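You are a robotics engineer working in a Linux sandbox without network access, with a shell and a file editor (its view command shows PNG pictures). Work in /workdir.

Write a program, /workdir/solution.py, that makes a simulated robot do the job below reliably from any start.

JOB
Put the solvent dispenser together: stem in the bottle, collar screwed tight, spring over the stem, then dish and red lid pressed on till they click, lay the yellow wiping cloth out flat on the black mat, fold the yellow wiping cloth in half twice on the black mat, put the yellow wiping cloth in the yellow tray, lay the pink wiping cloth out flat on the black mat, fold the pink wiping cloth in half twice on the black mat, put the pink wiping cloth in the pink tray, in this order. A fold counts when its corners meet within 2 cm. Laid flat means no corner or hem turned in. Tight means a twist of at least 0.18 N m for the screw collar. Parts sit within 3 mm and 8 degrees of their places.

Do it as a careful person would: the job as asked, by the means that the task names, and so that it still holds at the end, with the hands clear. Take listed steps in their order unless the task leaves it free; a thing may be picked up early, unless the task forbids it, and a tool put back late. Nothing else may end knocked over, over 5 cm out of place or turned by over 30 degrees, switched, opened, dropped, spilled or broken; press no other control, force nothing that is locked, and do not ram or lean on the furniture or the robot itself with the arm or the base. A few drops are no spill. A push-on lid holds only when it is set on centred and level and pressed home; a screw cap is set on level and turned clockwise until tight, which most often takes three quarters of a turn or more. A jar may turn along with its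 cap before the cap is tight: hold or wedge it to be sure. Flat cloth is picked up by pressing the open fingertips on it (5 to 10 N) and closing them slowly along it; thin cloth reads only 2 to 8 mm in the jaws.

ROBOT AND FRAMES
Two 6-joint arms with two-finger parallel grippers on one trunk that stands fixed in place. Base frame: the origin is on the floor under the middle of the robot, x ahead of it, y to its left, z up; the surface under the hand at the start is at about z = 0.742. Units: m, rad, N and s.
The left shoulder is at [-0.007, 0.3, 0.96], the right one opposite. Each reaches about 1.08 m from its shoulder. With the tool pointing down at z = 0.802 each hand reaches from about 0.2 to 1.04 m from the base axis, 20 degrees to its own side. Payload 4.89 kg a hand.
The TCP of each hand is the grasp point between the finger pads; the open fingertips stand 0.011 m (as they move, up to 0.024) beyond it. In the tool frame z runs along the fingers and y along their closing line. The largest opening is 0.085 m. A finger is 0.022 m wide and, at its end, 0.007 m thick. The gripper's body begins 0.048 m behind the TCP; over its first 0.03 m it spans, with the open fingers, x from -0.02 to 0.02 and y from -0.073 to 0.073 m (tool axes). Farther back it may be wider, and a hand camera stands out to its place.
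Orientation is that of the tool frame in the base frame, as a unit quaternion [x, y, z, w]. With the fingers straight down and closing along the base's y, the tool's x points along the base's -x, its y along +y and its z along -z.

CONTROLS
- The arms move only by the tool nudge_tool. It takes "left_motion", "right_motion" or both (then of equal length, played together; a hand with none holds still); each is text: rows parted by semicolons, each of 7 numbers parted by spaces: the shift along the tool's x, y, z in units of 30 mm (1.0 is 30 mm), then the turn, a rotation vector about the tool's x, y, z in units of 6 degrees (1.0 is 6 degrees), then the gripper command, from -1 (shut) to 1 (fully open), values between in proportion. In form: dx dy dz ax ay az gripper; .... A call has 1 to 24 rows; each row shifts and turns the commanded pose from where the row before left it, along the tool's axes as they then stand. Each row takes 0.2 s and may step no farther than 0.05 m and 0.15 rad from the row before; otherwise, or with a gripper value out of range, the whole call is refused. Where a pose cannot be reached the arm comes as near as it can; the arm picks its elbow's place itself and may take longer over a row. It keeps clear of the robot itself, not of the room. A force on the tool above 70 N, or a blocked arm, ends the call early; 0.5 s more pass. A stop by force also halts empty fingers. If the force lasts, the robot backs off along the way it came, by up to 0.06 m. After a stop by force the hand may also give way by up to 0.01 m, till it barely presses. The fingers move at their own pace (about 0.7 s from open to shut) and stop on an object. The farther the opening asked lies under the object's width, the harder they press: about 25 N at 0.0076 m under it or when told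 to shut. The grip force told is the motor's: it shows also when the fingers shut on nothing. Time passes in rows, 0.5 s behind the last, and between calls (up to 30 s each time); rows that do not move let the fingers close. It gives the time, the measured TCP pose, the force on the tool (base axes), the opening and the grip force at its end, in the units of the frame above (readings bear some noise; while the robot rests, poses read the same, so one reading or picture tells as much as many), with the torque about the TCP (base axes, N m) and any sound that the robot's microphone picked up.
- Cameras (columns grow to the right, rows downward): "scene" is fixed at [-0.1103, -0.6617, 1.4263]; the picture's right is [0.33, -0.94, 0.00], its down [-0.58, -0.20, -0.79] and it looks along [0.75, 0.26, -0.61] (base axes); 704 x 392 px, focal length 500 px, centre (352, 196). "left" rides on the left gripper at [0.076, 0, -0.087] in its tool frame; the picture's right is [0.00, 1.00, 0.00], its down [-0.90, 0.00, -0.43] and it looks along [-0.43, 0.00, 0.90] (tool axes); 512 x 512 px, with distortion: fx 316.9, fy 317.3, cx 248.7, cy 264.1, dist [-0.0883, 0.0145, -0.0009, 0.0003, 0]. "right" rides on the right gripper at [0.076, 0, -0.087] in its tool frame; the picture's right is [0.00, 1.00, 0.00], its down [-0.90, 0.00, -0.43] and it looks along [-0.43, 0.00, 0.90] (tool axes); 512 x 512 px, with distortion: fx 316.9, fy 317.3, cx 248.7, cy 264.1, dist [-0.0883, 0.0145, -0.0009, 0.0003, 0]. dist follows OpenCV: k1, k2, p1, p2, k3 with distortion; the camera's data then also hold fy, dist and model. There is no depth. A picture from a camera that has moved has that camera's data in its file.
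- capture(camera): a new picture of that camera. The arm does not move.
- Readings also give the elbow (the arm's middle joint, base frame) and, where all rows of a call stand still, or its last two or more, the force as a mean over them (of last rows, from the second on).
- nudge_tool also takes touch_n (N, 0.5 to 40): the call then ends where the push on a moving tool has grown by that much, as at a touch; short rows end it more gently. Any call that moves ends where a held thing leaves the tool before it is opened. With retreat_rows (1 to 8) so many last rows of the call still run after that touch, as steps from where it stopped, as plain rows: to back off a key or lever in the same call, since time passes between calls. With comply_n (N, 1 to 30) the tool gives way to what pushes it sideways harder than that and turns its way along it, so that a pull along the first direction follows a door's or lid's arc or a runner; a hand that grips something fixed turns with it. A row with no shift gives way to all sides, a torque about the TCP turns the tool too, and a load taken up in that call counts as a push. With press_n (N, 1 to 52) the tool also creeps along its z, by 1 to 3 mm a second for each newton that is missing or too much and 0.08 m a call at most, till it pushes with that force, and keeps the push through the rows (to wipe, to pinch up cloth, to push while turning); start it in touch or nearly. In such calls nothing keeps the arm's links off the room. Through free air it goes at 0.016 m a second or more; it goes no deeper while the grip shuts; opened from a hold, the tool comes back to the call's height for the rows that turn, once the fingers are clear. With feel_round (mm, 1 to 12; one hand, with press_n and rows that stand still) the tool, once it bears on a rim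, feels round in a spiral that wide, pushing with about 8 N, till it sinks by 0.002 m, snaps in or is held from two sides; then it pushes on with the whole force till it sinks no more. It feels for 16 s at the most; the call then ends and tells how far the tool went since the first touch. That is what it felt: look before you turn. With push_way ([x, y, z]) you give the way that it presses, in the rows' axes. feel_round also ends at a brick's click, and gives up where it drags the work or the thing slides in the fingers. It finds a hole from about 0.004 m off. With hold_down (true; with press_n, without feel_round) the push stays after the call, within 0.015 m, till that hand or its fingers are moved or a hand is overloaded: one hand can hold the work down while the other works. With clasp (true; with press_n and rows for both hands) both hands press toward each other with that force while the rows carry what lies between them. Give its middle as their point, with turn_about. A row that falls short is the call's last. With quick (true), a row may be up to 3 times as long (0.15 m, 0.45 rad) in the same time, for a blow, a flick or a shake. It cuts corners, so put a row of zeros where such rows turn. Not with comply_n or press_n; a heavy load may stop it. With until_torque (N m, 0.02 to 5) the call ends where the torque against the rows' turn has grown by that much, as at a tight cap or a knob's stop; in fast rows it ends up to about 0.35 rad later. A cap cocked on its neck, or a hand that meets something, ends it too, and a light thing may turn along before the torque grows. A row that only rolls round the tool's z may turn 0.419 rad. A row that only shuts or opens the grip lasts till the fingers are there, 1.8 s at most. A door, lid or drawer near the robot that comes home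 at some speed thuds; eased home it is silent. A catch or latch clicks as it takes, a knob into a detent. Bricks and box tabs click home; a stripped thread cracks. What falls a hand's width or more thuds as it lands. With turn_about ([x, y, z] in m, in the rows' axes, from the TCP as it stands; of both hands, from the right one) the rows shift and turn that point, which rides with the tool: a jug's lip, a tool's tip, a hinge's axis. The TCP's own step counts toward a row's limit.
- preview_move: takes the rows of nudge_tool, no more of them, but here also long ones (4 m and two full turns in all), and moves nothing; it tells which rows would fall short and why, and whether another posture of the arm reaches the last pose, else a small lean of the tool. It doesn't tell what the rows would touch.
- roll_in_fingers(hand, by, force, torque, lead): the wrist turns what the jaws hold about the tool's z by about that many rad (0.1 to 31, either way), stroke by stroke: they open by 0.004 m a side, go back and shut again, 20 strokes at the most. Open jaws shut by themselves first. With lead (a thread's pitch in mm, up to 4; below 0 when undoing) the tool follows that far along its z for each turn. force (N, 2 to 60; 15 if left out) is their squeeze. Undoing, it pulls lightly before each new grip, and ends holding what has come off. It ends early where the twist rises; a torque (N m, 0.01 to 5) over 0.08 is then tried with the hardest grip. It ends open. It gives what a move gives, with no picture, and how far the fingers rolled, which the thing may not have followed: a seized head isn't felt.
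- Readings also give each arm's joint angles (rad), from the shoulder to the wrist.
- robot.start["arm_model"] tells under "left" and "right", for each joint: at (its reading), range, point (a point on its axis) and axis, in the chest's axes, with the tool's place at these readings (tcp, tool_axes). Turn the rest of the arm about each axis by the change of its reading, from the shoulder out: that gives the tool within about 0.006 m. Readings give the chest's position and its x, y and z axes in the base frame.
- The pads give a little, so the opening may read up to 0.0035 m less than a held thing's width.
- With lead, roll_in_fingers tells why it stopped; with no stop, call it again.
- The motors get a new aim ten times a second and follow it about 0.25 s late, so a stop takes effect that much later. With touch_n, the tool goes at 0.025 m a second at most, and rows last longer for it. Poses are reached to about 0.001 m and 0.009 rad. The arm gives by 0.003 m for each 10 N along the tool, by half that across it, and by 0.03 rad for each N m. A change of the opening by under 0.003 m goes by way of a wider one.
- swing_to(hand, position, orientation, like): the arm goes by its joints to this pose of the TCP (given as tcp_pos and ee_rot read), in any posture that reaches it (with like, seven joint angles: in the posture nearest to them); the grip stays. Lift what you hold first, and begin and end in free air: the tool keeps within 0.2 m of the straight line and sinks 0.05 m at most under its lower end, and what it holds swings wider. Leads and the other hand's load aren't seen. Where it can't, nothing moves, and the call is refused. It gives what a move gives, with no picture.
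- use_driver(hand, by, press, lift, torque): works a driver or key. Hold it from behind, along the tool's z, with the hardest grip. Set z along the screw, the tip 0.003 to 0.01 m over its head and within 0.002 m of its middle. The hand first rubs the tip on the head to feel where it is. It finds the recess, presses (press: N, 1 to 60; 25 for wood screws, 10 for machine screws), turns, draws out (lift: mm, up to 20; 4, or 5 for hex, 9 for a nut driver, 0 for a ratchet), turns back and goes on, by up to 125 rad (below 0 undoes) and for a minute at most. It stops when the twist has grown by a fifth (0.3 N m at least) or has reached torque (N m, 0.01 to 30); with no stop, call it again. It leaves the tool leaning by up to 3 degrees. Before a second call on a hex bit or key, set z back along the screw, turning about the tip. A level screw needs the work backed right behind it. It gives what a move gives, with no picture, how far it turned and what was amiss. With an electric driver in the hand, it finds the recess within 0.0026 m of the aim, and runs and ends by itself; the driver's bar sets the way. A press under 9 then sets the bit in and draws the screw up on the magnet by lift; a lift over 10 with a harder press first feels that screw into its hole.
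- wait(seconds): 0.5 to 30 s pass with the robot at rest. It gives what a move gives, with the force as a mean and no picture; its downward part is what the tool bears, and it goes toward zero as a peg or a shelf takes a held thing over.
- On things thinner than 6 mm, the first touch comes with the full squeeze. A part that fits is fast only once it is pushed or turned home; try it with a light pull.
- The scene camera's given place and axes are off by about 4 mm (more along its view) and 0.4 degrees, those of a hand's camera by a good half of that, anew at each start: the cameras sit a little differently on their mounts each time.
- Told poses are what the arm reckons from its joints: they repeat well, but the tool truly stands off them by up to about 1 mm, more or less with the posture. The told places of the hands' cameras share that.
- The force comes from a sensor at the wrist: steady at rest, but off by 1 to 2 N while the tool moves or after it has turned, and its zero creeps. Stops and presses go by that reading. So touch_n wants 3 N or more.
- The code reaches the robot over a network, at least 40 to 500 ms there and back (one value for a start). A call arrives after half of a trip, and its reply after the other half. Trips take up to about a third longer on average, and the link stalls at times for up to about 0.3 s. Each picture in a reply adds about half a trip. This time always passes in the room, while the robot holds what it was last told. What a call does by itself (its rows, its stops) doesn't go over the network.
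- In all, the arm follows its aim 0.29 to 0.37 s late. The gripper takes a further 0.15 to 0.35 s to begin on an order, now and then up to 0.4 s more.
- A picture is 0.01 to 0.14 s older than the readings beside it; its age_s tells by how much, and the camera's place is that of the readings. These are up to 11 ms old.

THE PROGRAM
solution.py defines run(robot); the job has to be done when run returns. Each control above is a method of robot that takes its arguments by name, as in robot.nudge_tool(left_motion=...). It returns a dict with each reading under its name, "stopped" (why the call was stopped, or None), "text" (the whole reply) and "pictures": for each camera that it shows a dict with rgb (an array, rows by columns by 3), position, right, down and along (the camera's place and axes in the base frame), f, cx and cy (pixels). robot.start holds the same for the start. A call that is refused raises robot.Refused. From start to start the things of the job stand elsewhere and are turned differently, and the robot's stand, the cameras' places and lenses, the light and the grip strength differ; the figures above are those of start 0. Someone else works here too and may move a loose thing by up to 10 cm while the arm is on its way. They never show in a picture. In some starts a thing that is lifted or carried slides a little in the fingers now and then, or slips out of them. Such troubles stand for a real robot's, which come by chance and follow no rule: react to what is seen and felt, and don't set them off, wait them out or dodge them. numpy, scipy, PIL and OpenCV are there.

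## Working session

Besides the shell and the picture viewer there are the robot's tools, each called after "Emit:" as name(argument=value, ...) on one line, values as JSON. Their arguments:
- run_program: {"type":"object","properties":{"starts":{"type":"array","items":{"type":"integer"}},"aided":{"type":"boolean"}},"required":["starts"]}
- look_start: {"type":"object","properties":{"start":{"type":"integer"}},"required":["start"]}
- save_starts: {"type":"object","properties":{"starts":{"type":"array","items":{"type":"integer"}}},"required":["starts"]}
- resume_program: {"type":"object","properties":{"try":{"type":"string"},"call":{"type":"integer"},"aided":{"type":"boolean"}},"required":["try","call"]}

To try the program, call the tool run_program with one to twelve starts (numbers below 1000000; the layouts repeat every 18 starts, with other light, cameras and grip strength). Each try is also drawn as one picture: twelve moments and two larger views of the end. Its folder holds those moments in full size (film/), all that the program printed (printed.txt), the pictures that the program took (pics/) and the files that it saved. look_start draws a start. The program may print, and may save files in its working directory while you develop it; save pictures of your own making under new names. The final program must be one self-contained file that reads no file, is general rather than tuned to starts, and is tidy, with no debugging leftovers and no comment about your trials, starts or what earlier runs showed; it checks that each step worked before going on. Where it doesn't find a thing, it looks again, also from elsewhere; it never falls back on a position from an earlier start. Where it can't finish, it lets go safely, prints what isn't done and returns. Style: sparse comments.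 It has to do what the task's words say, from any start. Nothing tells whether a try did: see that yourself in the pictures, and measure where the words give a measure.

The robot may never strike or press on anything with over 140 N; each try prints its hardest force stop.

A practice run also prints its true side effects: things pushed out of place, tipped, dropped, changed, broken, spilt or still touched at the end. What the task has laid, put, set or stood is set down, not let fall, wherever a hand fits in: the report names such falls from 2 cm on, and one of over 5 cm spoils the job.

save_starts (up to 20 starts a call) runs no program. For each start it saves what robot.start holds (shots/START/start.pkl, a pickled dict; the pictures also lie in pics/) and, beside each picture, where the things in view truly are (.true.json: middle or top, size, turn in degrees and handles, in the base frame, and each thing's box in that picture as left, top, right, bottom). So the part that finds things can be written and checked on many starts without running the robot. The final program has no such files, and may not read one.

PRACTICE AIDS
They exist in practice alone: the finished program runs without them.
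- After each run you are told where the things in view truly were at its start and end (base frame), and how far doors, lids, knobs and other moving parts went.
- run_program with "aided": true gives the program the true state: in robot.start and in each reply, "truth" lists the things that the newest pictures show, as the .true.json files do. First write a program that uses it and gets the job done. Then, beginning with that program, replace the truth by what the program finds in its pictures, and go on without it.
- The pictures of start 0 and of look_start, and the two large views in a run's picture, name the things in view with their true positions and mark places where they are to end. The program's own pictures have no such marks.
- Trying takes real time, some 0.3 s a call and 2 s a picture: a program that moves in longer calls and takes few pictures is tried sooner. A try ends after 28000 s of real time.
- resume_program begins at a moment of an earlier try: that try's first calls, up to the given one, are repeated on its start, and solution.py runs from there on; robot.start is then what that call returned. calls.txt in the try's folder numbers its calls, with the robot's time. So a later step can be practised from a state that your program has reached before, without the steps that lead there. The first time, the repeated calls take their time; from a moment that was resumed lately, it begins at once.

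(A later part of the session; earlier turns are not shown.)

```bash
cd /workdir; cat src/base.py src/rig.py
```

```text
import math

import cv2
import numpy as np
from scipy import ndimage
from scipy.optimize import least_squares
from scipy.spatial.transform import Rotation

TABLE_Z = 0.740
MAT_Z = 0.742
MAT_SIDE = 0.35
UP = np.array([0.0, 0.0, 1.0])
GAP_MAX = 0.085
GIVE = 0.0003
HANDS = ("left", "right")
FINGER_OUTLINE = ((0, 450), (140, 450), (95, 345), (95, 295), (145, 295), (265, 385), (265, 515), (0, 515))


class Trouble(Exception):
    """A step did not work."""


def vec(*v):
    return np.array(v, float)


def unit(v):
    v = np.asarray(v, float)
    return v / (np.linalg.norm(v) + 1e-12)


def norm(v):
    return float(np.linalg.norm(v))


def at(p, z):
    return vec(p[0], p[1], z)


def heading(a):
    return vec(math.cos(a), math.sin(a), 0.0)


def bearing(v):
    return math.atan2(v[1], v[0])


def wrap(a):
    return (a + math.pi) % (2 * math.pi) - math.pi


def turn(rv):
    return Rotation.from_rotvec(rv).as_matrix()


def rotvec(R):
    return Rotation.from_matrix(R).as_rotvec()


def down(yaw=0.0, pitch=0.0, roll=0.0):
    """Tool orientation: fingers down, the camera looking along yaw; pitch lifts the fingers that way."""
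    return turn(UP * yaw) @ turn(vec(0, -pitch, 0)) @ turn(vec(roll, 0, 0)) @ np.diag([-1.0, 1.0, -1.0])


def angles(R):
    """The yaw, pitch and roll from which down() makes R."""
    M = R @ np.diag([-1.0, 1.0, -1.0])
    return vec(math.atan2(M[1, 0], M[0, 0]), math.asin(np.clip(M[2, 0], -1, 1)), math.atan2(M[2, 1], M[2, 2]))


def tip_length(opening):
    """How far the fingertips stand beyond the TCP."""
    return float(np.interp(opening, (0, 0.02, 0.04, 0.06, 0.085), (0.0237, 0.0237, 0.022, 0.0185, 0.0105)))


def lean(R, toward, angle):
    """R, tipped so that the fingers point by angle toward a level direction."""
    return turn(np.cross(-UP, unit(at(toward, 0))) * angle) @ R


def hand_points(opening):
    """Points on the fingers, the gripper's body and the camera, in the tool frame."""
    tip = tip_length(opening)
    out = []
    for back in np.arange(0, 0.075, 0.008):
        outer = np.interp(back, (0.015, 0.06), (opening / 2 + 0.008, 0.05 + 0.27 * opening))
        out += [(x, side * y, tip - back) for x in (-0.013, 0, 0.013) for side in (-1, 1) for y in (opening / 2, outer)]
    out += [(x, y, -0.048) for x in (-0.02, 0.02) for y in np.linspace(-0.065, 0.065, 9)]
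    for a in np.arange(12) * math.pi / 6:
        out += [(0.042 * math.cos(a), 0.042 * math.sin(a), -0.075)]
        out += [(0.076 + r * math.cos(a), r * math.sin(a), -0.075) for r in (0.012, 0.028)]
    return np.array(out)


class Kinematics:
    """Forward and inverse kinematics of one arm."""

    def __init__(self, model, chest):
        keep = [i for i, a in enumerate(model["axis"]) if norm(a) > 0.5]
        self.keep = keep
        self.home = np.array(model["at"])[keep]
        self.range = np.array(model["range"])[keep]
        self.point = np.array(model["point"])[keep] + chest
        self.axis = np.array([unit(model["axis"][i]) for i in keep])
        self.tcp = np.array(model["tcp"]) + chest
        self.tool = Rotation.from_matrix(np.array(model["tool_axes"]).T).as_matrix()
        self.spin = -np.sign(self.axis[-1] @ self.tool[:, 2])

    def forward(self, q):
        R, t = np.eye(3), np.zeros(3)
        points, axes = [], []
        for p, a, d in zip(self.point, self.axis, q - self.home):
            points.append(R @ p + t)
            axes.append(R @ a)
            J = cv2.Rodrigues(a * d)[0]
            t = t + R @ (p - J @ p)
            R = R @ J
        return R @ self.tcp + t, R @ self.tool, np.array(points), np.array(axes)

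    def inverse(self, p, R, q):
        """The joint angles for a pose, followed from q; None if they are out of reach or range."""
        q = np.array(q, float)
        for _ in range(60):
            pc, Rc, points, axes = self.forward(q)
            e = np.r_[p - pc, 0.3 * cv2.Rodrigues(R @ Rc.T)[0].ravel()]
            if norm(e) < 3e-4:
                inside = (q > self.range[:, 0] + 0.04) & (q < self.range[:, 1] - 0.04)
                return q if inside.all() else None
            J = np.vstack([np.cross(axes, pc - points).T, 0.3 * axes.T])
            dq = np.linalg.solve(J.T @ J + 1e-4 * np.eye(6), J.T @ e)
            q += dq * min(1.0, 0.35 / np.abs(dq).max())
            q[2] = max(q[2], 0.02)
        return None


class View:
    """One picture with its camera."""

    def __init__(self, data):
        self.rgb = np.ascontiguousarray(data["rgb"])
        self.K = np.array([[data["f"], 0, data["cx"]], [0, data.get("fy", data["f"]), data["cy"]], [0, 0, 1.0]])
        self.dist = np.array(data.get("dist", np.zeros(5)), float)
        self.pos = np.array(data["position"], float)
        self.R = Rotation.from_matrix(np.array([data["right"], data["down"], data["along"]]).T).as_matrix()
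        self.shades = Shades(self.rgb)
        self.free = np.ones(self.rgb.shape[:2], np.float32)
        for side in (1, -1):
            cv2.fillPoly(self.free, [np.array([(252 + side * u, v) for u, v in FINGER_OUTLINE])], 0)

    def project(self, P):
        P = np.asarray(P, float)
        c = (P - self.pos) @ self.R
        z = np.maximum(c[..., 2], 1e-3)
        x, y = np.clip(c[..., 0] / z, -2, 2), np.clip(c[..., 1] / z, -2, 2)
        k1, k2, p1, p2, k3 = self.dist
        r2 = x * x + y * y
        s = 1 + r2 * (k1 + r2 * (k2 + r2 * k3))
        u = x * s + 2 * p1 * x * y + p2 * (r2 + 2 * x * x)
        v = y * s + p1 * (r2 + 2 * y * y) + 2 * p2 * x * y
        return np.stack([self.K[0, 0] * u + self.K[0, 2], self.K[1, 1] * v + self.K[1, 2]], -1)

    def rays(self, uv):
        uv = np.asarray(uv, float)
        n = cv2.undistortPointsIter(uv.reshape(-1, 1, 2), self.K, self.dist, None, None, (3, 15, 1e-8)).reshape(-1, 2)
        return (np.c_[n, np.ones(len(n))] @ self.R.T).reshape(uv.shape[:-1] + (3,))

    def on_level(self, uv, z):
        r = self.rays(uv)
        return self.pos + r * ((z - self.pos[2]) / np.minimum(r[..., 2:], -1e-6))

    def sample(self, image, P, how=cv2.INTER_LINEAR):
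        uv = self.project(P).astype(np.float32)
        return cv2.remap(image, uv[..., 0], uv[..., 1], how)


class Rig:
    """Moves the arms along paths given in the base frame and takes the pictures."""

    def __init__(self, robot):
        self.robot = robot
        self.now = robot.start
        chest = np.array(robot.start["chest position"])
        self.kin = {h: Kinematics(robot.start["arm_model"][h], chest) for h in HANDS}
        self.opening = {h: self.gap(h) for h in HANDS}
        self.bias = {h: np.zeros(3) for h in HANDS}
        self.pushing = {h: 0 for h in HANDS}
        self.snaps = self.bumps = 0
        self.wall = math.inf
        self.seed = {h: self.joints(h) for h in HANDS}
        for h in HANDS:
            middle = self.kin[h].inverse(vec(0.62, 0.25 if h == "left" else -0.35, 0.95), down(), self.seed[h])
            self.seed[h] = self.seed[h] if middle is None else middle

    def pose(self, hand):
        return np.array(self.now[hand + "_tcp_pos"]), Rotation.from_quat(self.now[hand + "_ee_rot"]).as_matrix()

    def gap(self, hand):
        return self.now[hand + "_finger_gap"]

    def force(self, hand):
        return np.array(self.now[hand + "_ft_force"])

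    def joints(self, hand):
        return np.array(self.now[hand + "_joint angles"])[self.kin[hand].keep]

    def twist(self, hand):
        return self.now[hand + "_torque"][2]

    def call(self, name, **args):
        try:
            self.now = getattr(self.robot, name)(**args)
        except self.robot.Refused as why:
            raise Trouble("a move was refused: %s" % why)
        self.snaps += "snap" in self.now["text"]
        self.bumps += "passed its limit" in (self.now["stopped"] or "")
        if self.bumps > 2:
            self.bumps = 0
            raise Trouble("the arm keeps running into something")
        return self.now

    def look(self, hand):
        self.shot = self.robot.capture(camera=hand)
        view = View(self.shot["pictures"][hand])
        view.pos -= self.pose(hand)[1] @ self.bias[hand]
        return view

    def reaches(self, hand, p, R, opening=GAP_MAX):
        foremost = max((hand_points(opening) @ R[0]).max(), 0.058 - 0.12 * R[0, 2], 0.058 - 0.36 * R[0, 2])
        if p[0] + foremost > self.wall - 0.004:
            return False
        kin = self.kin[hand]
        yaw, pitch, roll = angles(R)
        q = kin.inverse(p, R, self.seed[hand] + vec(0, 0, 0, 0, 0, kin.spin * yaw))
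        return q is not None and q[2] > 0.25

    def leaning(self, hand, p, R, opening=GAP_MAX):
        """The pose, leant outward as far as the arm needs to reach it and to stay off the wall."""
        for angle in np.radians(np.arange(0, 60, 3)):
            leant = lean(R, p - self.kin[hand].point[0], angle)
            if self.reaches(hand, p, leant, opening):
                return p, leant
        raise Trouble("a place is out of reach")

    def rows(self, hand, poses):
        p, R = self.pose(hand)
        out = []
        for p1, R1, opening in poses:
            grip = np.clip(2 * opening / GAP_MAX - 1, -1, 1)
            row = np.r_[R.T @ (p1 - p) / 0.03, rotvec(R.T @ R1) / math.radians(6), grip]
            out.append(" ".join("%.4f" % v for v in row))
            p, R = p1, R1
        return out

    def play(self, paths, step=0.045, swing=0.135, spin=0.4, **options):
        """paths: for each hand, equally many waypoints (position, orientation[, opening]), played together."""
        poses = {h: [] for h in paths}
        last = {h: (self.pose(h)[0], angles(self.pose(h)[1])) for h in paths}
        for marks in zip(*paths.values()):
            goals = {h: (m[0], angles(m[1])) for h, m in zip(paths, marks)}
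            count = 1
            for h, (p, e) in goals.items():
                d = np.abs(e - last[h][1])
                way = norm(p - last[h][0])
                most = spin if way + d[1] + d[2] + abs(e[1]) + abs(e[2]) < 1e-6 else swing
                count = max(count, math.ceil(way / step), math.ceil(math.hypot(d[0] + d[2], d[1]) / most))
            for h, m in zip(paths, marks):
                (p0, e0), (p1, e1) = last[h], goals[h]
                if len(m) > 2:
                    self.opening[h] = m[2]
                poses[h] += [(p0 + t * (p1 - p0), down(*(e0 + t * (e1 - e0))), self.opening[h])
                             for t in np.arange(1, count + 1) / count]
            last = goals
        total = len(next(iter(poses.values())))
        size = math.ceil(total / math.ceil(total / 24))
        rows = {h: self.rows(h, poses[h]) for h in paths}
        for i in range(0, total, size):
            self.call("nudge_tool", **{h + "_motion": ";".join(rows[h][i:i + size]) for h in paths}, **options)
            if self.now["stopped"]:
                break
        return self.now["stopped"]

    def move(self, hand, *marks, **options):
        return self.play({hand: marks}, **options)

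    def grip(self, hand, opening):
        self.opening[hand] = opening
        self.call("nudge_tool", **{hand + "_motion": "0 0 0 0 0 0 %.4f" % np.clip(2 * opening / GAP_MAX - 1, -1, 1)})
        return self.gap(hand)

    def press(self, hand, force, rows=3, **options):
        p, R = self.pose(hand)
        self.pushing[hand] = force
        return self.move(hand, *[(p, R)] * rows, press_n=force, push_way=[float(v) for v in R.T @ -UP], **options)

    def roll(self, hand, angle, force):
        """Turns the tool clockwise round its own axis while it presses."""
        count = math.ceil(angle / 0.25)
        row = "0 0 0 0 0 %.4f -1" % (angle / count / math.radians(6))
        self.call("nudge_tool", **{hand + "_motion": ";".join([row] * count)}, press_n=force)

    def ease(self, hand):
        """Takes the push of the last press off."""
        p, R = self.pose(hand)
        if self.pushing[hand]:
            self.move(hand, (p + UP * GIVE * self.pushing[hand], R))
        self.pushing[hand] = 0
```

```bash
cd /workdir; cat src/csee.py src/cloth.py src/x7.py src/dbg.py src/cdbg.py; cat t4.py
```

```text
CLOTH_SIDE = 0.26


class Outline:
    """The outline of a cloth that lies on the table, counter-clockwise in steps of a millimetre."""

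    def __init__(self, plan, contour):
        self.plan = plan
        self.mask = cv2.drawContours(np.zeros(plan.seen.shape, np.uint8), [contour], 0, 1, -1)
        self.area = cv2.contourArea(contour) * plan.cell ** 2
        self.whole = not (cv2.dilate(self.mask, np.ones((5, 5))) & ~plan.seen).any()
        pts = plan.world(ndimage.gaussian_filter1d(contour[:, 0].astype(float), 1.5, axis=0, mode="wrap"))
        s = np.r_[0, np.cumsum(np.linalg.norm(np.diff(pts, axis=0), axis=1))]
        pts = np.stack([np.interp(np.arange(0, s[-1], 0.001), s, pts[:, k]) for k in range(3)], -1)
        self.points = pts if np.cross(pts, np.roll(pts, -1, 0))[:, 2].sum() > 0 else pts[::-1]
        self.middle = plan.P[self.mask > 0].mean(0)
        self.depth = cv2.distanceTransform(self.mask, cv2.DIST_L2, 5) * plan.cell

    def bend(self, arm):
        a, b = self.points - np.roll(self.points, arm, 0), np.roll(self.points, -arm, 0) - self.points
        return np.arctan2(np.cross(a, b)[:, 2], (a * b).sum(1))

    def inset(self, p):
        """How far inside the outline a point lies."""
        j, i = np.clip(np.round(self.plan.pixel(p)).astype(int), 0, len(self.depth) - 1)
        return float(self.depth[i, j])

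    def box(self):
        """The four corners of the smallest rectangle round the outline: near left, near right, far right, far left."""
        pts = np.array([at(p, MAT_Z) for p in cv2.boxPoints(cv2.minAreaRect(self.points[:, :2].astype(np.float32)))])
        return pts[np.argsort([(bearing(p - pts.mean(0)) - math.pi / 2) % (2 * math.pi) for p in pts])]

    def corners(self):
        """(index, point, way into the cloth, angle) for each corner of the outline."""
        wide = self.bend(35)
        both = wide + self.bend(10)
        out = []
        for i in np.flatnonzero((both == ndimage.maximum_filter1d(both, 31, mode="wrap")) & (wide > 0.7)):
            p = self.points[i]
            a, b = (unit(self.points[(i + k) % len(self.points)] - p) for k in (-45, 45))
            out.append((i, p, unit(a + b), math.acos(np.clip(a @ b, -1, 1))))
        return out


def find_cloth(view, colour, near, half, least_y):
    plan = Plan(view, near, half, MAT_Z + 0.003, 0.001)
    mask = ((plan.of(getattr(view.shades, colour)) > 0.5) & plan.seen & (plan.P[..., 1] > least_y)).astype(np.uint8)
    mask = cv2.morphologyEx(mask, cv2.MORPH_OPEN, np.ones((3, 3)))
    contours = cv2.findContours(mask, cv2.RETR_EXTERNAL, cv2.CHAIN_APPROX_NONE)[0]
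    contour = max(contours, key=cv2.contourArea, default=None)
    return Outline(plan, contour) if contour is not None and cv2.contourArea(contour) > 4000 else None


def hanging_mask(view, colour, anchor):
    """The pixels of a cloth that hangs at anchor, and about how high its lowest point is."""
    rays = view.rays(np.stack(np.meshgrid(np.arange(512), np.arange(512)), -1))
    facing = unit(at(anchor - view.pos, 0))
    P = view.pos + rays * (((anchor - view.pos) @ facing) / np.maximum(rays @ facing, 1e-3))[..., None]
    mask = (getattr(view.shades, colour) > 0.35) & (np.linalg.norm((P - anchor)[..., :2], axis=-1) < 0.2)
    mask &= rays[..., 2] > -0.08 * np.linalg.norm(rays[..., :2], axis=-1)
    mask = cv2.morphologyEx(mask.astype(np.uint8), cv2.MORPH_OPEN, np.ones((2, 2)))
    count, labels, stats, _ = cv2.connectedComponentsWithStats(mask)
    if count < 2 or stats[1:, 4].max() < 400:
        return None, None
    mask = labels == 1 + np.argmax(stats[1:, 4])
    return mask, float(P[mask][:, 2].min())


class Hull:
    """The room that a hanging cloth can fill, from its outlines at several turns round an upright axis."""

    def __init__(self, axis, sights, low):
        g = np.arange(-0.15, 0.15, 0.003)
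        self.heights = low + np.arange(-0.04, 0.11, 0.003)
        self.grid = np.stack(np.meshgrid(g, g, [0.0]), -1).reshape(-1, 3)
        self.outside = 0
        for view, mask, yaw in sights:
            away = cv2.distanceTransform((~mask & (view.free > 0.5)).astype(np.uint8), cv2.DIST_L2, 3)
            P = at(axis, 0) + self.grid @ turn(UP * yaw).T + self.heights[:, None, None] * UP
            metres = np.linalg.norm(P - view.pos, axis=-1) / view.K[0, 0]
            self.outside = np.maximum(self.outside, view.sample(away + 1, P) * metres + 99 * (view.sample(away * 0 + 1, P) < 1))
        filled = (self.outside < 0.004).sum(1) > 0
        self.low = self.heights[np.argmax(filled)] + 0.002 if filled.any() else None

    def ends(self, z):
        """The two points farthest apart in the level cut at z, from the axis and at yaw 0."""
        pts = self.grid[self.outside[np.argmin(np.abs(self.heights - z))] < 0.004]
        if len(pts) < 2:
            return None
        middle = pts.mean(0)
        way = np.linalg.svd(pts - middle, full_matrices=False)[2][0]
        along = (pts - middle) @ way
        return pts[along < along.min() + 0.004].mean(0), pts[along > along.max() - 0.004].mean(0)


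TIP = tip_length(0)
SIDE_PITCH = math.radians(68)
SIDE_YAW = {"left": -0.95, "right": 1.2}
HOOK = vec(0.58, -0.1, 0)
AHEAD = vec(1, 0, 0)


class Cloth:
    """Lays one cloth out, folds it and puts it in its tray."""

    def __init__(self, rig, mat, colour):
        self.rig, self.mat, self.colour = rig, mat, colour

    def tip(self, hand):
        p, R = self.rig.pose(hand)
        return p + R[:, 2] * TIP

    def reach(self, hand, tip, R, square=False):
        """The pose that puts the shut fingertips at tip, leant outward as far as needed; square keeps both level."""
        out = tip - self.rig.kin[hand].point[0]
        for angle in np.radians(np.arange(0, 60, 3)):
            leant = lean(R, R[:, 0] * (R[:, 0] @ out) if square else out, angle)
            if self.rig.reaches(hand, tip - leant[:, 2] * TIP, leant):
                return tip - leant[:, 2] * TIP, leant
        raise Trouble("a place is out of reach")

    def look_down(self, centre, z=1.06):
        rig = self.rig
        rig.move("right", rig.leaning("right", at(centre + vec(-0.02, 0, 0), z), down(0, -0.15)) + (GAP_MAX,))
        return find_cloth(rig.look("right"), self.colour, centre, 0.3, self.mat[1] - 0.19)

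    def pinch(self, spots, opening=0.05, force=7):
        """Pinches the cloth up at each hand's (spot, yaw); true if all hold it."""
        rig = self.rig
        low = {}
        for hand, (spot, yaw) in spots.items():
            p, R = self.reach(hand, at(spot, MAT_Z), down(yaw), True)
            low[hand] = p + UP * (0.002 + 0.011 * abs(R[2, 0])) + R[:, 2] * (TIP - tip_length(opening)), R
        rig.play({h: [(p + UP * 0.09, R, opening), (p + UP * 0.03, R)] for h, (p, R) in low.items()})
        rig.play({h: [pose] for h, pose in low.items()}, step=0.015, touch_n=8)
        for hand in spots:
            p, R = rig.pose(hand)
            rig.move(hand, *[(p, R, opening * k) for k in (1, 1, 0.5, 0)], press_n=force, push_way=[float(v) for v in R.T @ -UP])
            tell(rig, "pinch", hand)
        rig.play({h: [(rig.pose(h)[0] + UP * 0.012, rig.pose(h)[1])] for h in spots})
        for hand in spots: tell(rig, "pinched", hand)
        return all(rig.gap(hand) > 0.001 for hand in spots)

    def station(self, hand, away=0.21, z=0.95):
        return at(HOOK - heading(SIDE_YAW[hand]) * away, z), down(SIDE_YAW[hand], SIDE_PITCH), GAP_MAX

    def scan(self, taker, holder):
        """Turns the hanging cloth before the taker's camera."""
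        rig = self.rig
        z = rig.pose(holder)[0][2]
        for _ in range(4):
            rig.play({holder: [(at(HOOK, z), down(-1.2))], taker: [self.station(taker)]})
            view = rig.look(taker)
            mask, low = hanging_mask(view, self.colour, HOOK)
            if mask is not None and abs(low - 0.935) < 0.025:
                break
            z = max(1.08, z - 0.1 if mask is None else z + 0.935 - low)
        else:
            raise Trouble("the hanging cloth is not seen")
        sights = [(view, mask, -1.2)]
        flip(rig, self.colour, view, "h")
        for yaw in (-0.4, 0.4, 1.2):
            rig.move(holder, *[(at(HOOK, z), down(yaw))] * 2)
            view = rig.look(taker)
            flip(rig, self.colour, view, "h")
            sights.append((view, hanging_mask(view, self.colour, HOOK)[0], yaw))
        hull = Hull(HOOK, [s for s in sights if s[1] is not None], low)
        if hull.low is None:
            raise Trouble("the hanging cloth is not seen")
        return hull

    def take(self, taker, holder, hull, up):
        """Grips the hanging cloth at its hem, that far over its lowest corner."""
        rig = self.rig
        way = heading(SIDE_YAW[taker])
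        ends = hull.ends(hull.low + max(up, 0.03))
        if ends is None:
            return False
        near, far = min((ends, ends[::-1]), key=lambda e: abs(wrap(bearing(way) - bearing(e[1] - e[0]) - SIDE_YAW[holder])))
        yaw = float(np.clip(wrap(bearing(way) - bearing(far - near)), -2.8, 2.8))
        aim = near + unit(far - near) * 0.024 if up > 0.03 else np.mean(hull.ends(hull.low + 0.018) or ends, 0) + unit(far - near) * 0.014
        R = down(SIDE_YAW[taker], SIDE_PITCH)
        goal = at(HOOK + turn(UP * yaw) @ aim, hull.low + up - 0.004) - R[:, 2] * TIP
        log("take", taker, "low", hull.low, "len", self.tip(holder)[2] - hull.low, "w", norm(far - near), "yaw", yaw, "goal", goal)
        rig.play({holder: [(rig.pose(holder)[0], down(yaw))] * 2, taker: [(goal - way * 0.12, R, GAP_MAX if up < 0.03 else 0.06)] * 2})
        flip(rig, self.colour, rig.look(taker), "pre")
        rig.move(taker, (goal, R), step=0.03)
        gap = rig.grip(taker, 0); tell(rig, "took", taker)
        if gap < 0.0008:
            rig.move(taker, (goal - way * 0.12, R, GAP_MAX))
        return gap >= 0.0008

    def both(self, *marks, **options):
        """marks: (left tip, left orientation, right tip, right orientation)."""
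        return self.rig.play({"left": [self.reach("left", m[0], m[1]) for m in marks],
                              "right": [self.reach("right", m[2], m[3]) for m in marks]}, **options)

    def level(self, middle, Rl, Rr, slack=0.015):
        """Brings both hands, which hold the cloth, side by side."""
        left, right = self.tip("left"), self.tip("right")
        span = norm(left - right) - slack
        marks = []
        for t in (0.3, 0.65, 1):
            centre = (left + right) / 2 * (1 - t) + middle * t
            side = unit(unit(left - right) * (1 - t) + vec(0, t, 0)) * span / 2
            a, b = (down(*(angles(self.rig.pose(h)[1]) * (1 - t) + angles(R) * t)) for h, R in zip(HANDS, (Rl, Rr)))
            marks.append((centre + side, a, centre - side, b))
        self.both(*marks)

    def hand_over(self, taker, holder):
        rig = self.rig
        self.level(at(HOOK, 1.15), down(-1.1, 0.6), down(1.1, 0.6))
        rig.grip(holder, GAP_MAX)
        p, R = rig.pose(holder)
        rig.move(holder, (p - R[:, 2] * 0.06, R))
        rig.play({holder: [self.station(holder, 0.25, 1.0)], taker: [(at(HOOK, 1.28), down(-1.2))]})

    def stretch(self, most):
        """Draws the hands apart till the cloth is taut; returns their distance."""
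        rig = self.rig
        way = self.tip("left") - self.tip("right")
        shift = unit(way) * max(most - norm(way), 0.002) / 2
        (pl, Rl), (pr, Rr) = rig.pose("left"), rig.pose("right")
        rig.play({"left": [(pl + shift, Rl)], "right": [(pr - shift, Rr)]}, step=0.003, touch_n=3)
        tell(rig, "stretch", "left"); tell(rig, "stretch", "right")
        return norm(self.tip("left") - self.tip("right")) - 0.006

    def spread(self, ends, way, depth):
        """Lays down what hangs that deep from the hands, drawing them along way to their (tip, orientation) in ends."""
        run = depth + 0.03
        path = ((run, depth + 0.035), (run - 0.02, depth), (run * 0.5, depth * 0.42), (0.035, 0.03), (0, 0.008))
        self.rig.play({h: [self.reach(h, at(tip - way * back, MAT_Z + up), R) for back, up in path] for h, (tip, R) in ends.items()}, step=0.035)
        for h in ends: tell(self.rig, "laid", h)

    def let_go(self, hands, shift, opening=0.04):
        rig = self.rig
        poses = {h: rig.pose(h) for h in hands}
        rig.play({h: [(p + shift * k, R, opening * min(1, 2 * k)) for k in (0.25, 0.5, 0.75, 1, 1)] + [(p + shift + UP * 0.04, R), (p + shift + UP * 0.12, R)]
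                  for h, (p, R) in poses.items()})

    def park(self):
        self.rig.move("left", (vec(0.42, 0.12, 1.0), down(-1.1, 0.3), GAP_MAX))


def flatten(c, rig, mat, colour):
    o = c.look_down(mat + (vec(-0.05, 0.3, 0) if colour == "yellow" else vec(0.19, 0.3, 0)), 1.02)
    i, p, into, ang = min(o.corners(), key=lambda k: k[3])
    spot = p + into * 0.038
    yaw = (bearing(into) + math.pi / 2) % math.pi - math.pi / 2
    draw(rig, colour, o, "heap", [spot])
    c.pinch({"right": (spot, yaw)})
    rig.move("right", c.reach("right", at(spot, 0.9), down(yaw)), c.reach("right", at((spot + HOOK) / 2, 1.15), down(yaw / 2 - 0.6)), (at(HOOK, 1.27), down(-1.2)))
    for _ in range(3):
        if c.take("left", "right", c.scan("left", "right"), 0.022):
            break
    c.hand_over("left", "right")
    for _ in range(3):
        if c.take("right", "left", c.scan("right", "left"), 0.065):
            break
    Rl, Rr = down(-1.1, 0.55), down(1.1, 0.55)
    c.level(at(mat + vec(0.05, 0.12, 0), 1.06), Rl, Rr)
    span = c.stretch(0.35); log("span", span)
    end, side = mat + vec(-0.14, 0.08, 0), vec(0, span / 2, 0)
    c.spread({"left": (end + side, Rl), "right": (end - side, Rr)}, -AHEAD, 0.2)
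    c.let_go(["right"], np.zeros(3), 0.05)
    o = c.look_down(mat + vec(0, -0.02, 0), 1.03)
    A = c.tip("left")
    cands = [(abs(norm((p - A)[:2]) - 0.245) / 0.02 + abs(ang - 1.57) / 0.3 - 2 * unit(at(p - A, 0))[0], p, into) for i, p, into, ang in o.corners()]
    score, D, into = min(cands, key=lambda k: k[0])
    spot = D + into * 0.036
    draw(rig, colour, o, "lay1", [spot, A])
    yaw = (bearing(into) + math.pi / 2) % math.pi - math.pi / 2
    if not c.pinch({"right": (spot, yaw)}):
        raise Trouble("no D")
    yaw2 = yaw + wrap(math.pi / 2 - bearing(A - spot))
    Rl, Rr = down(-1.4, 0.45), down(yaw2)
    rig.play({h: [(rig.pose(h)[0] + UP * 0.08, rig.pose(h)[1])] for h in HANDS})
    c.level(at(mat + vec(-0.1, 0.06, 0), 1.05), Rl, Rr, 0.01)
    span = c.stretch(0.26); log("span", span)
    end, side = mat + vec(0.1, 0.04, 0), vec(0, span / 2, 0)
    c.spread({"left": (end + side, Rl), "right": (end - side, Rr)}, AHEAD, 0.225)
    c.let_go(HANDS, AHEAD * 0.015)
    c.park()
    o = c.look_down(mat)
    draw(rig, colour, o, "lay2")
    return o


def relay(c, rig, mat, colour, o):
    nl, nr, fr, fl = o.box()
    across, ahead = unit(nl - nr), unit(fl - nl)
    spots = {"left": (nl - across * 0.024 + ahead * 0.035, bearing(-across)), "right": (nr + across * 0.024 + ahead * 0.035, bearing(across))}
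    if not c.pinch(spots, 0.045):
        raise Trouble("no edge")
    span = norm(c.tip("left") - c.tip("right"))
    Rl, Rr = down(-math.pi / 2), down(math.pi / 2)
    c.level(at(mat + vec(0.02, 0.03, 0), 1.03), Rl, Rr, 0.0)
    end, side = mat + vec(-0.095, 0.02, 0), vec(0, span / 2, 0)
    c.spread({"left": (end + side, Rl), "right": (end - side, Rr)}, -AHEAD, 0.21)
    c.let_go(HANDS, -AHEAD * 0.025)
    c.park()
    o = c.look_down(mat)
    draw(rig, colour, o, "lay3")
    return o


def fold1(c, rig, mat, colour, o):
    nl, nr, fr, fl = o.box()
    left, right = (nl + fl) / 2, (nr + fr) / 2
    across = unit(left - right)
    if not c.pinch({"left": (left - across * 0.025, bearing(-across)), "right": (right + across * 0.025, bearing(across))}, 0.045):
        raise Trouble("no crease")
    span = norm(c.tip("left") - c.tip("right"))
    Rl, Rr = down(-math.pi / 2), down(math.pi / 2)
    c.level(at((left + right) / 2, MAT_Z + 0.15), Rl, Rr, 0.0)
    scene(rig, colour, "hang")
    end, side = mat + vec(-0.07, 0.02, 0), vec(0, span / 2, 0)
    c.spread({"left": (end + side, Rl), "right": (end - side, Rr)}, -AHEAD, 0.11)
    c.let_go(HANDS, -AHEAD * 0.03, 0.03)
    c.park()
    o = c.look_down(mat, 1.0)
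    draw(rig, colour, o, "fold1")
    return o


def fold2(c, rig, mat, colour, o):
    nl, nr, fr, fl = o.box()
    centre = (nl + nr + fr + fl) / 4
    across = unit(nl + fl - nr - fr)
    if not c.pinch({"right": (centre, bearing(across) - math.pi / 2)}, 0.05):
        raise Trouble("no crease")
    rig.move("right", (at(centre, MAT_Z + 0.17), down()))
    scene(rig, colour, "hang")
    c.spread({"right": (at(centre, 0) + vec(0, -0.07, 0), down())}, vec(0, -1, 0), 0.11)
    c.let_go(["right"], vec(0, -0.03, 0), 0.03)
    o = c.look_down(mat, 0.97)
    draw(rig, colour, o, "fold2")
    return o


def run(robot):
    rig = Rig(robot)
    var = variant(robot, 4)
    colour = ("yellow", "pink")[var % 2]
    log("var", var, colour)
    mat = np.array(truth(robot.start, "black mat")["top"])
    rig.wall = mat[0] + 0.445
    c = Cloth(rig, mat, colour)
    try:
        c.park()
        o = flatten(c, rig, mat, colour)
        if o.area < 0.6 * CLOTH_SIDE ** 2: return
        o = relay(c, rig, mat, colour, o)
        if o.area < 0.85 * CLOTH_SIDE ** 2: return
        o = fold1(c, rig, mat, colour, o)
        o = fold2(c, rig, mat, colour, o)
    except Trouble as t:
        log("TROUBLE", t)


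def log(*a):
    with open("log.txt", "a") as f:
        print(*[np.round(x, 4).tolist() if isinstance(x, (np.ndarray, float)) else x for x in a], file=f)


def show(rig, tag="", hand="right"):
    n = rig.now
    extra = {k: v for k, v in n.items() if not k.startswith(("left_", "right_", "chest", "right joints", "left joints", "stopped", "stops so", "hardest")) and k not in ("text", "time_s", "pictures", "truth", "arm_model")}
    log(tag, hand[0], "t", n["time_s"], "p", n[hand + "_tcp_pos"], "F", n[hand + "_ft_force"], "gap", n[hand + "_finger_gap"], (n["stopped"] or "")[:90], extra or "")


def truth(reply, name):
    for t in reply.get("truth", []):
        if t["name"] == name:
            return t


def variant(robot, n):
    return int(round(robot.start["pictures"]["scene"]["position"][0] * 1e4)) % n


_saved = [0]
def save(tag, im):
    _saved[0] += 1
    cv2.imwrite("v%02d_%s.png" % (_saved[0], tag), im[:, :, ::-1] if im.ndim == 3 else im)


import json
def shot(g, cam, tag):
    r = g.robot.capture(camera=cam)
    d = r["pictures"][cam]
    _saved[0] += 1
    name = "s%02d_%s" % (_saved[0], tag)
    cv2.imwrite(name + ".png", d["rgb"][:, :, ::-1])
    meta = {k: (v.tolist() if isinstance(v, np.ndarray) else v) for k, v in d.items() if k != "rgb"}
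    meta["truth"] = r.get("truth", [])
    if cam in HANDS:
        meta["tcp"], meta["tool"] = [x.tolist() for x in g.pose(cam)]
        meta["gap"] = g.gap(cam)
    json.dump(meta, open(name + ".json", "w"), default=str)
    return View(d), r


def tell(rig, tag, h="right"):
    n = rig.now
    log(tag, n["time_s"], n[h + "_tcp_pos"], "yaw %.2f" % angles(rig.pose(h)[1])[0], "F", n[h + "_ft_force"], "Tz", n[h + "_torque"][2], "gap", n[h + "_finger_gap"], ("STOP" + n["stopped"].split(":")[1][:28] if n["stopped"] and ":" in n["stopped"] else n["stopped"] or ""), [l[:120] for l in n["text"].split("\n") if not l.startswith(("left", "right", "time", "chest", "stopped"))] or "")


def things(rig, *names):
    r = rig.robot.capture(camera="scene")
    log("   ", [(t["name"].split()[-1], t.get("centre"), t.get("yaw"), t.get("tilt")) for t in r.get("truth", []) if any(k in t["name"] for k in names)])


def keep(g, tag):
    cam, d = next(iter(g.shot["pictures"].items()))
    _saved[0] += 1
    name = "s%02d_%s" % (_saved[0], tag)
    cv2.imwrite(name + ".png", d["rgb"][:, :, ::-1])
    meta = {k: (v.tolist() if isinstance(v, np.ndarray) else v) for k, v in d.items() if k != "rgb"}
    meta["truth"] = g.shot.get("truth", [])
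    meta["tcp"], meta["tool"] = [x.tolist() for x in g.pose(cam)]
    meta["position"] = (np.array(d["position"]) - g.pose(cam)[1] @ g.bias[cam]).tolist()
    meta["gap"] = g.gap(cam)
    json.dump(meta, open(name + ".json", "w"), default=str)


_plain = Rig.call
def _traced(self, name, **args):
    n = _plain(self, name, **args)
    with open("trace.txt", "a") as f:
        for h in HANDS:
            if h + "_motion" in args or args.get("hand") == h:
                opts = {k: v for k, v in args.items() if "motion" not in k and k not in ("hand", "push_way")}
                print(n["time_s"], h[0], "n%d" % (args.get(h + "_motion", "").count(";") + 1), n[h + "_tcp_pos"], np.round(angles(self.pose(h)[1]), 2).tolist(), "F", n[h + "_ft_force"], "Tz", n[h + "_torque"][2], "gap", n[h + "_finger_gap"], n[h + "_grip_force"], opts or "",
                      (n["stopped"] or "").split(":")[-1][:45], [l[:80] for l in n["text"].split("\n") if not l.startswith(("left_", "right_", "right joints", "left joints", "time", "chest", "stopped"))] or "", file=f)
    return n
Rig.call = _traced


def inhand(rig, name):
    p, R = rig.pose("right")
    for t in rig.shot.get("truth", []):
        if name in t["name"] and "centre" in t:
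            log("inhand", name, (np.array(t["centre"]) - p) @ R, t.get("tilt"))


def ctruth(rig, colour):
    return truth(rig.shot, colour + " wiping cloth")


def draw(rig, colour, o, tag, marks=()):
    t = ctruth(rig, colour)
    keep(rig, tag)
    if t: log("  T", tag, t["own_corners"], t["lies_open"], t["top_z"], {k: v for k, v in t.items() if k not in ("name", "centre", "corners", "top_z", "own_corners", "lies_open", "box")} or "")
    if o is None: return
    pl = o.plan
    im = pl.of(pl.view.rgb).copy()
    px = lambda p: tuple(int(round(x)) for x in pl.pixel(p))
    for i, p, into, ang in o.corners():
        cv2.circle(im, px(p), 5, (0, 255, 255), 1); cv2.putText(im, "%d" % math.degrees(ang), px(p), 0, 0.5, (255, 255, 255), 1)
    for k, c in enumerate(t["own_corners"] if t else []):
        cv2.circle(im, px(c), 4, ((255, 0, 0), (0, 0, 255))[k % 2], -1)
    for m in marks: cv2.circle(im, px(m), 6, (0, 255, 0), 2)
    cv2.putText(im, "%.2f a%.2f" % (t["lies_open"] if t else -1, o.area / CLOTH_SIDE ** 2), (5, len(im) - 10), 0, 1, (255, 255, 255), 2)
    save(tag, im)


def scene(rig, colour, tag):
    r = rig.robot.capture(camera="scene")
    t = truth(r, colour + " wiping cloth")
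    if t: log("  S", tag, t["own_corners"], t["lies_open"], t["top_z"])
    save(tag, r["pictures"]["scene"]["rgb"])


def flip(rig, colour, v, tag, uv=None):
    t = ctruth(rig, colour)
    im = v.rgb.copy()
    for k, c in enumerate(t["own_corners"] if t else []):
        q = tuple(int(x) for x in v.project(c)); cv2.circle(im, q, 4, ((255, 0, 0), (0, 0, 255))[k % 2], -1)
    if uv is not None: cv2.circle(im, (int(uv[0]), int(uv[1])), 7, (0, 255, 255), 1)
    if t: log("  H", tag, t["own_corners"])
    save(tag, im[::-1, ::-1])
import pickle
from off import *
ns=src('base','see','csee','rig','dbg','cdbg','cloth'); globals().update(ns)
class R: start=pickle.load(open('shots/13/start.pkl','rb'))
rig=Rig(R)
for h in HANDS:
    print(h,[rig.reaches(h,at(HOOK,z),down(y)) for z in (1.08,1.3,1.36) for y in (-2.8,-1.2,1.2,2.8)])
c=Cloth(rig,vec(.55,-.485,.742),'yellow')
for h in HANDS: print(rig.reaches(h,*c.station(h)[:2]))
for mat in (vec(.55,-.485,.742),vec(.65,-.435,.742),vec(.65,-.485,.742)):
    for d,y in (((0,.125),-1.57),((-.1,.125),-1.57),((.1,.14),-1.0),((.1,.14),-1.57)):
        try: print(mat,d,np.round(angles(c.reach('left',mat+vec(*d,0),down(y),True)[1]),2))
        except Trouble: print(mat,d,'no')
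```

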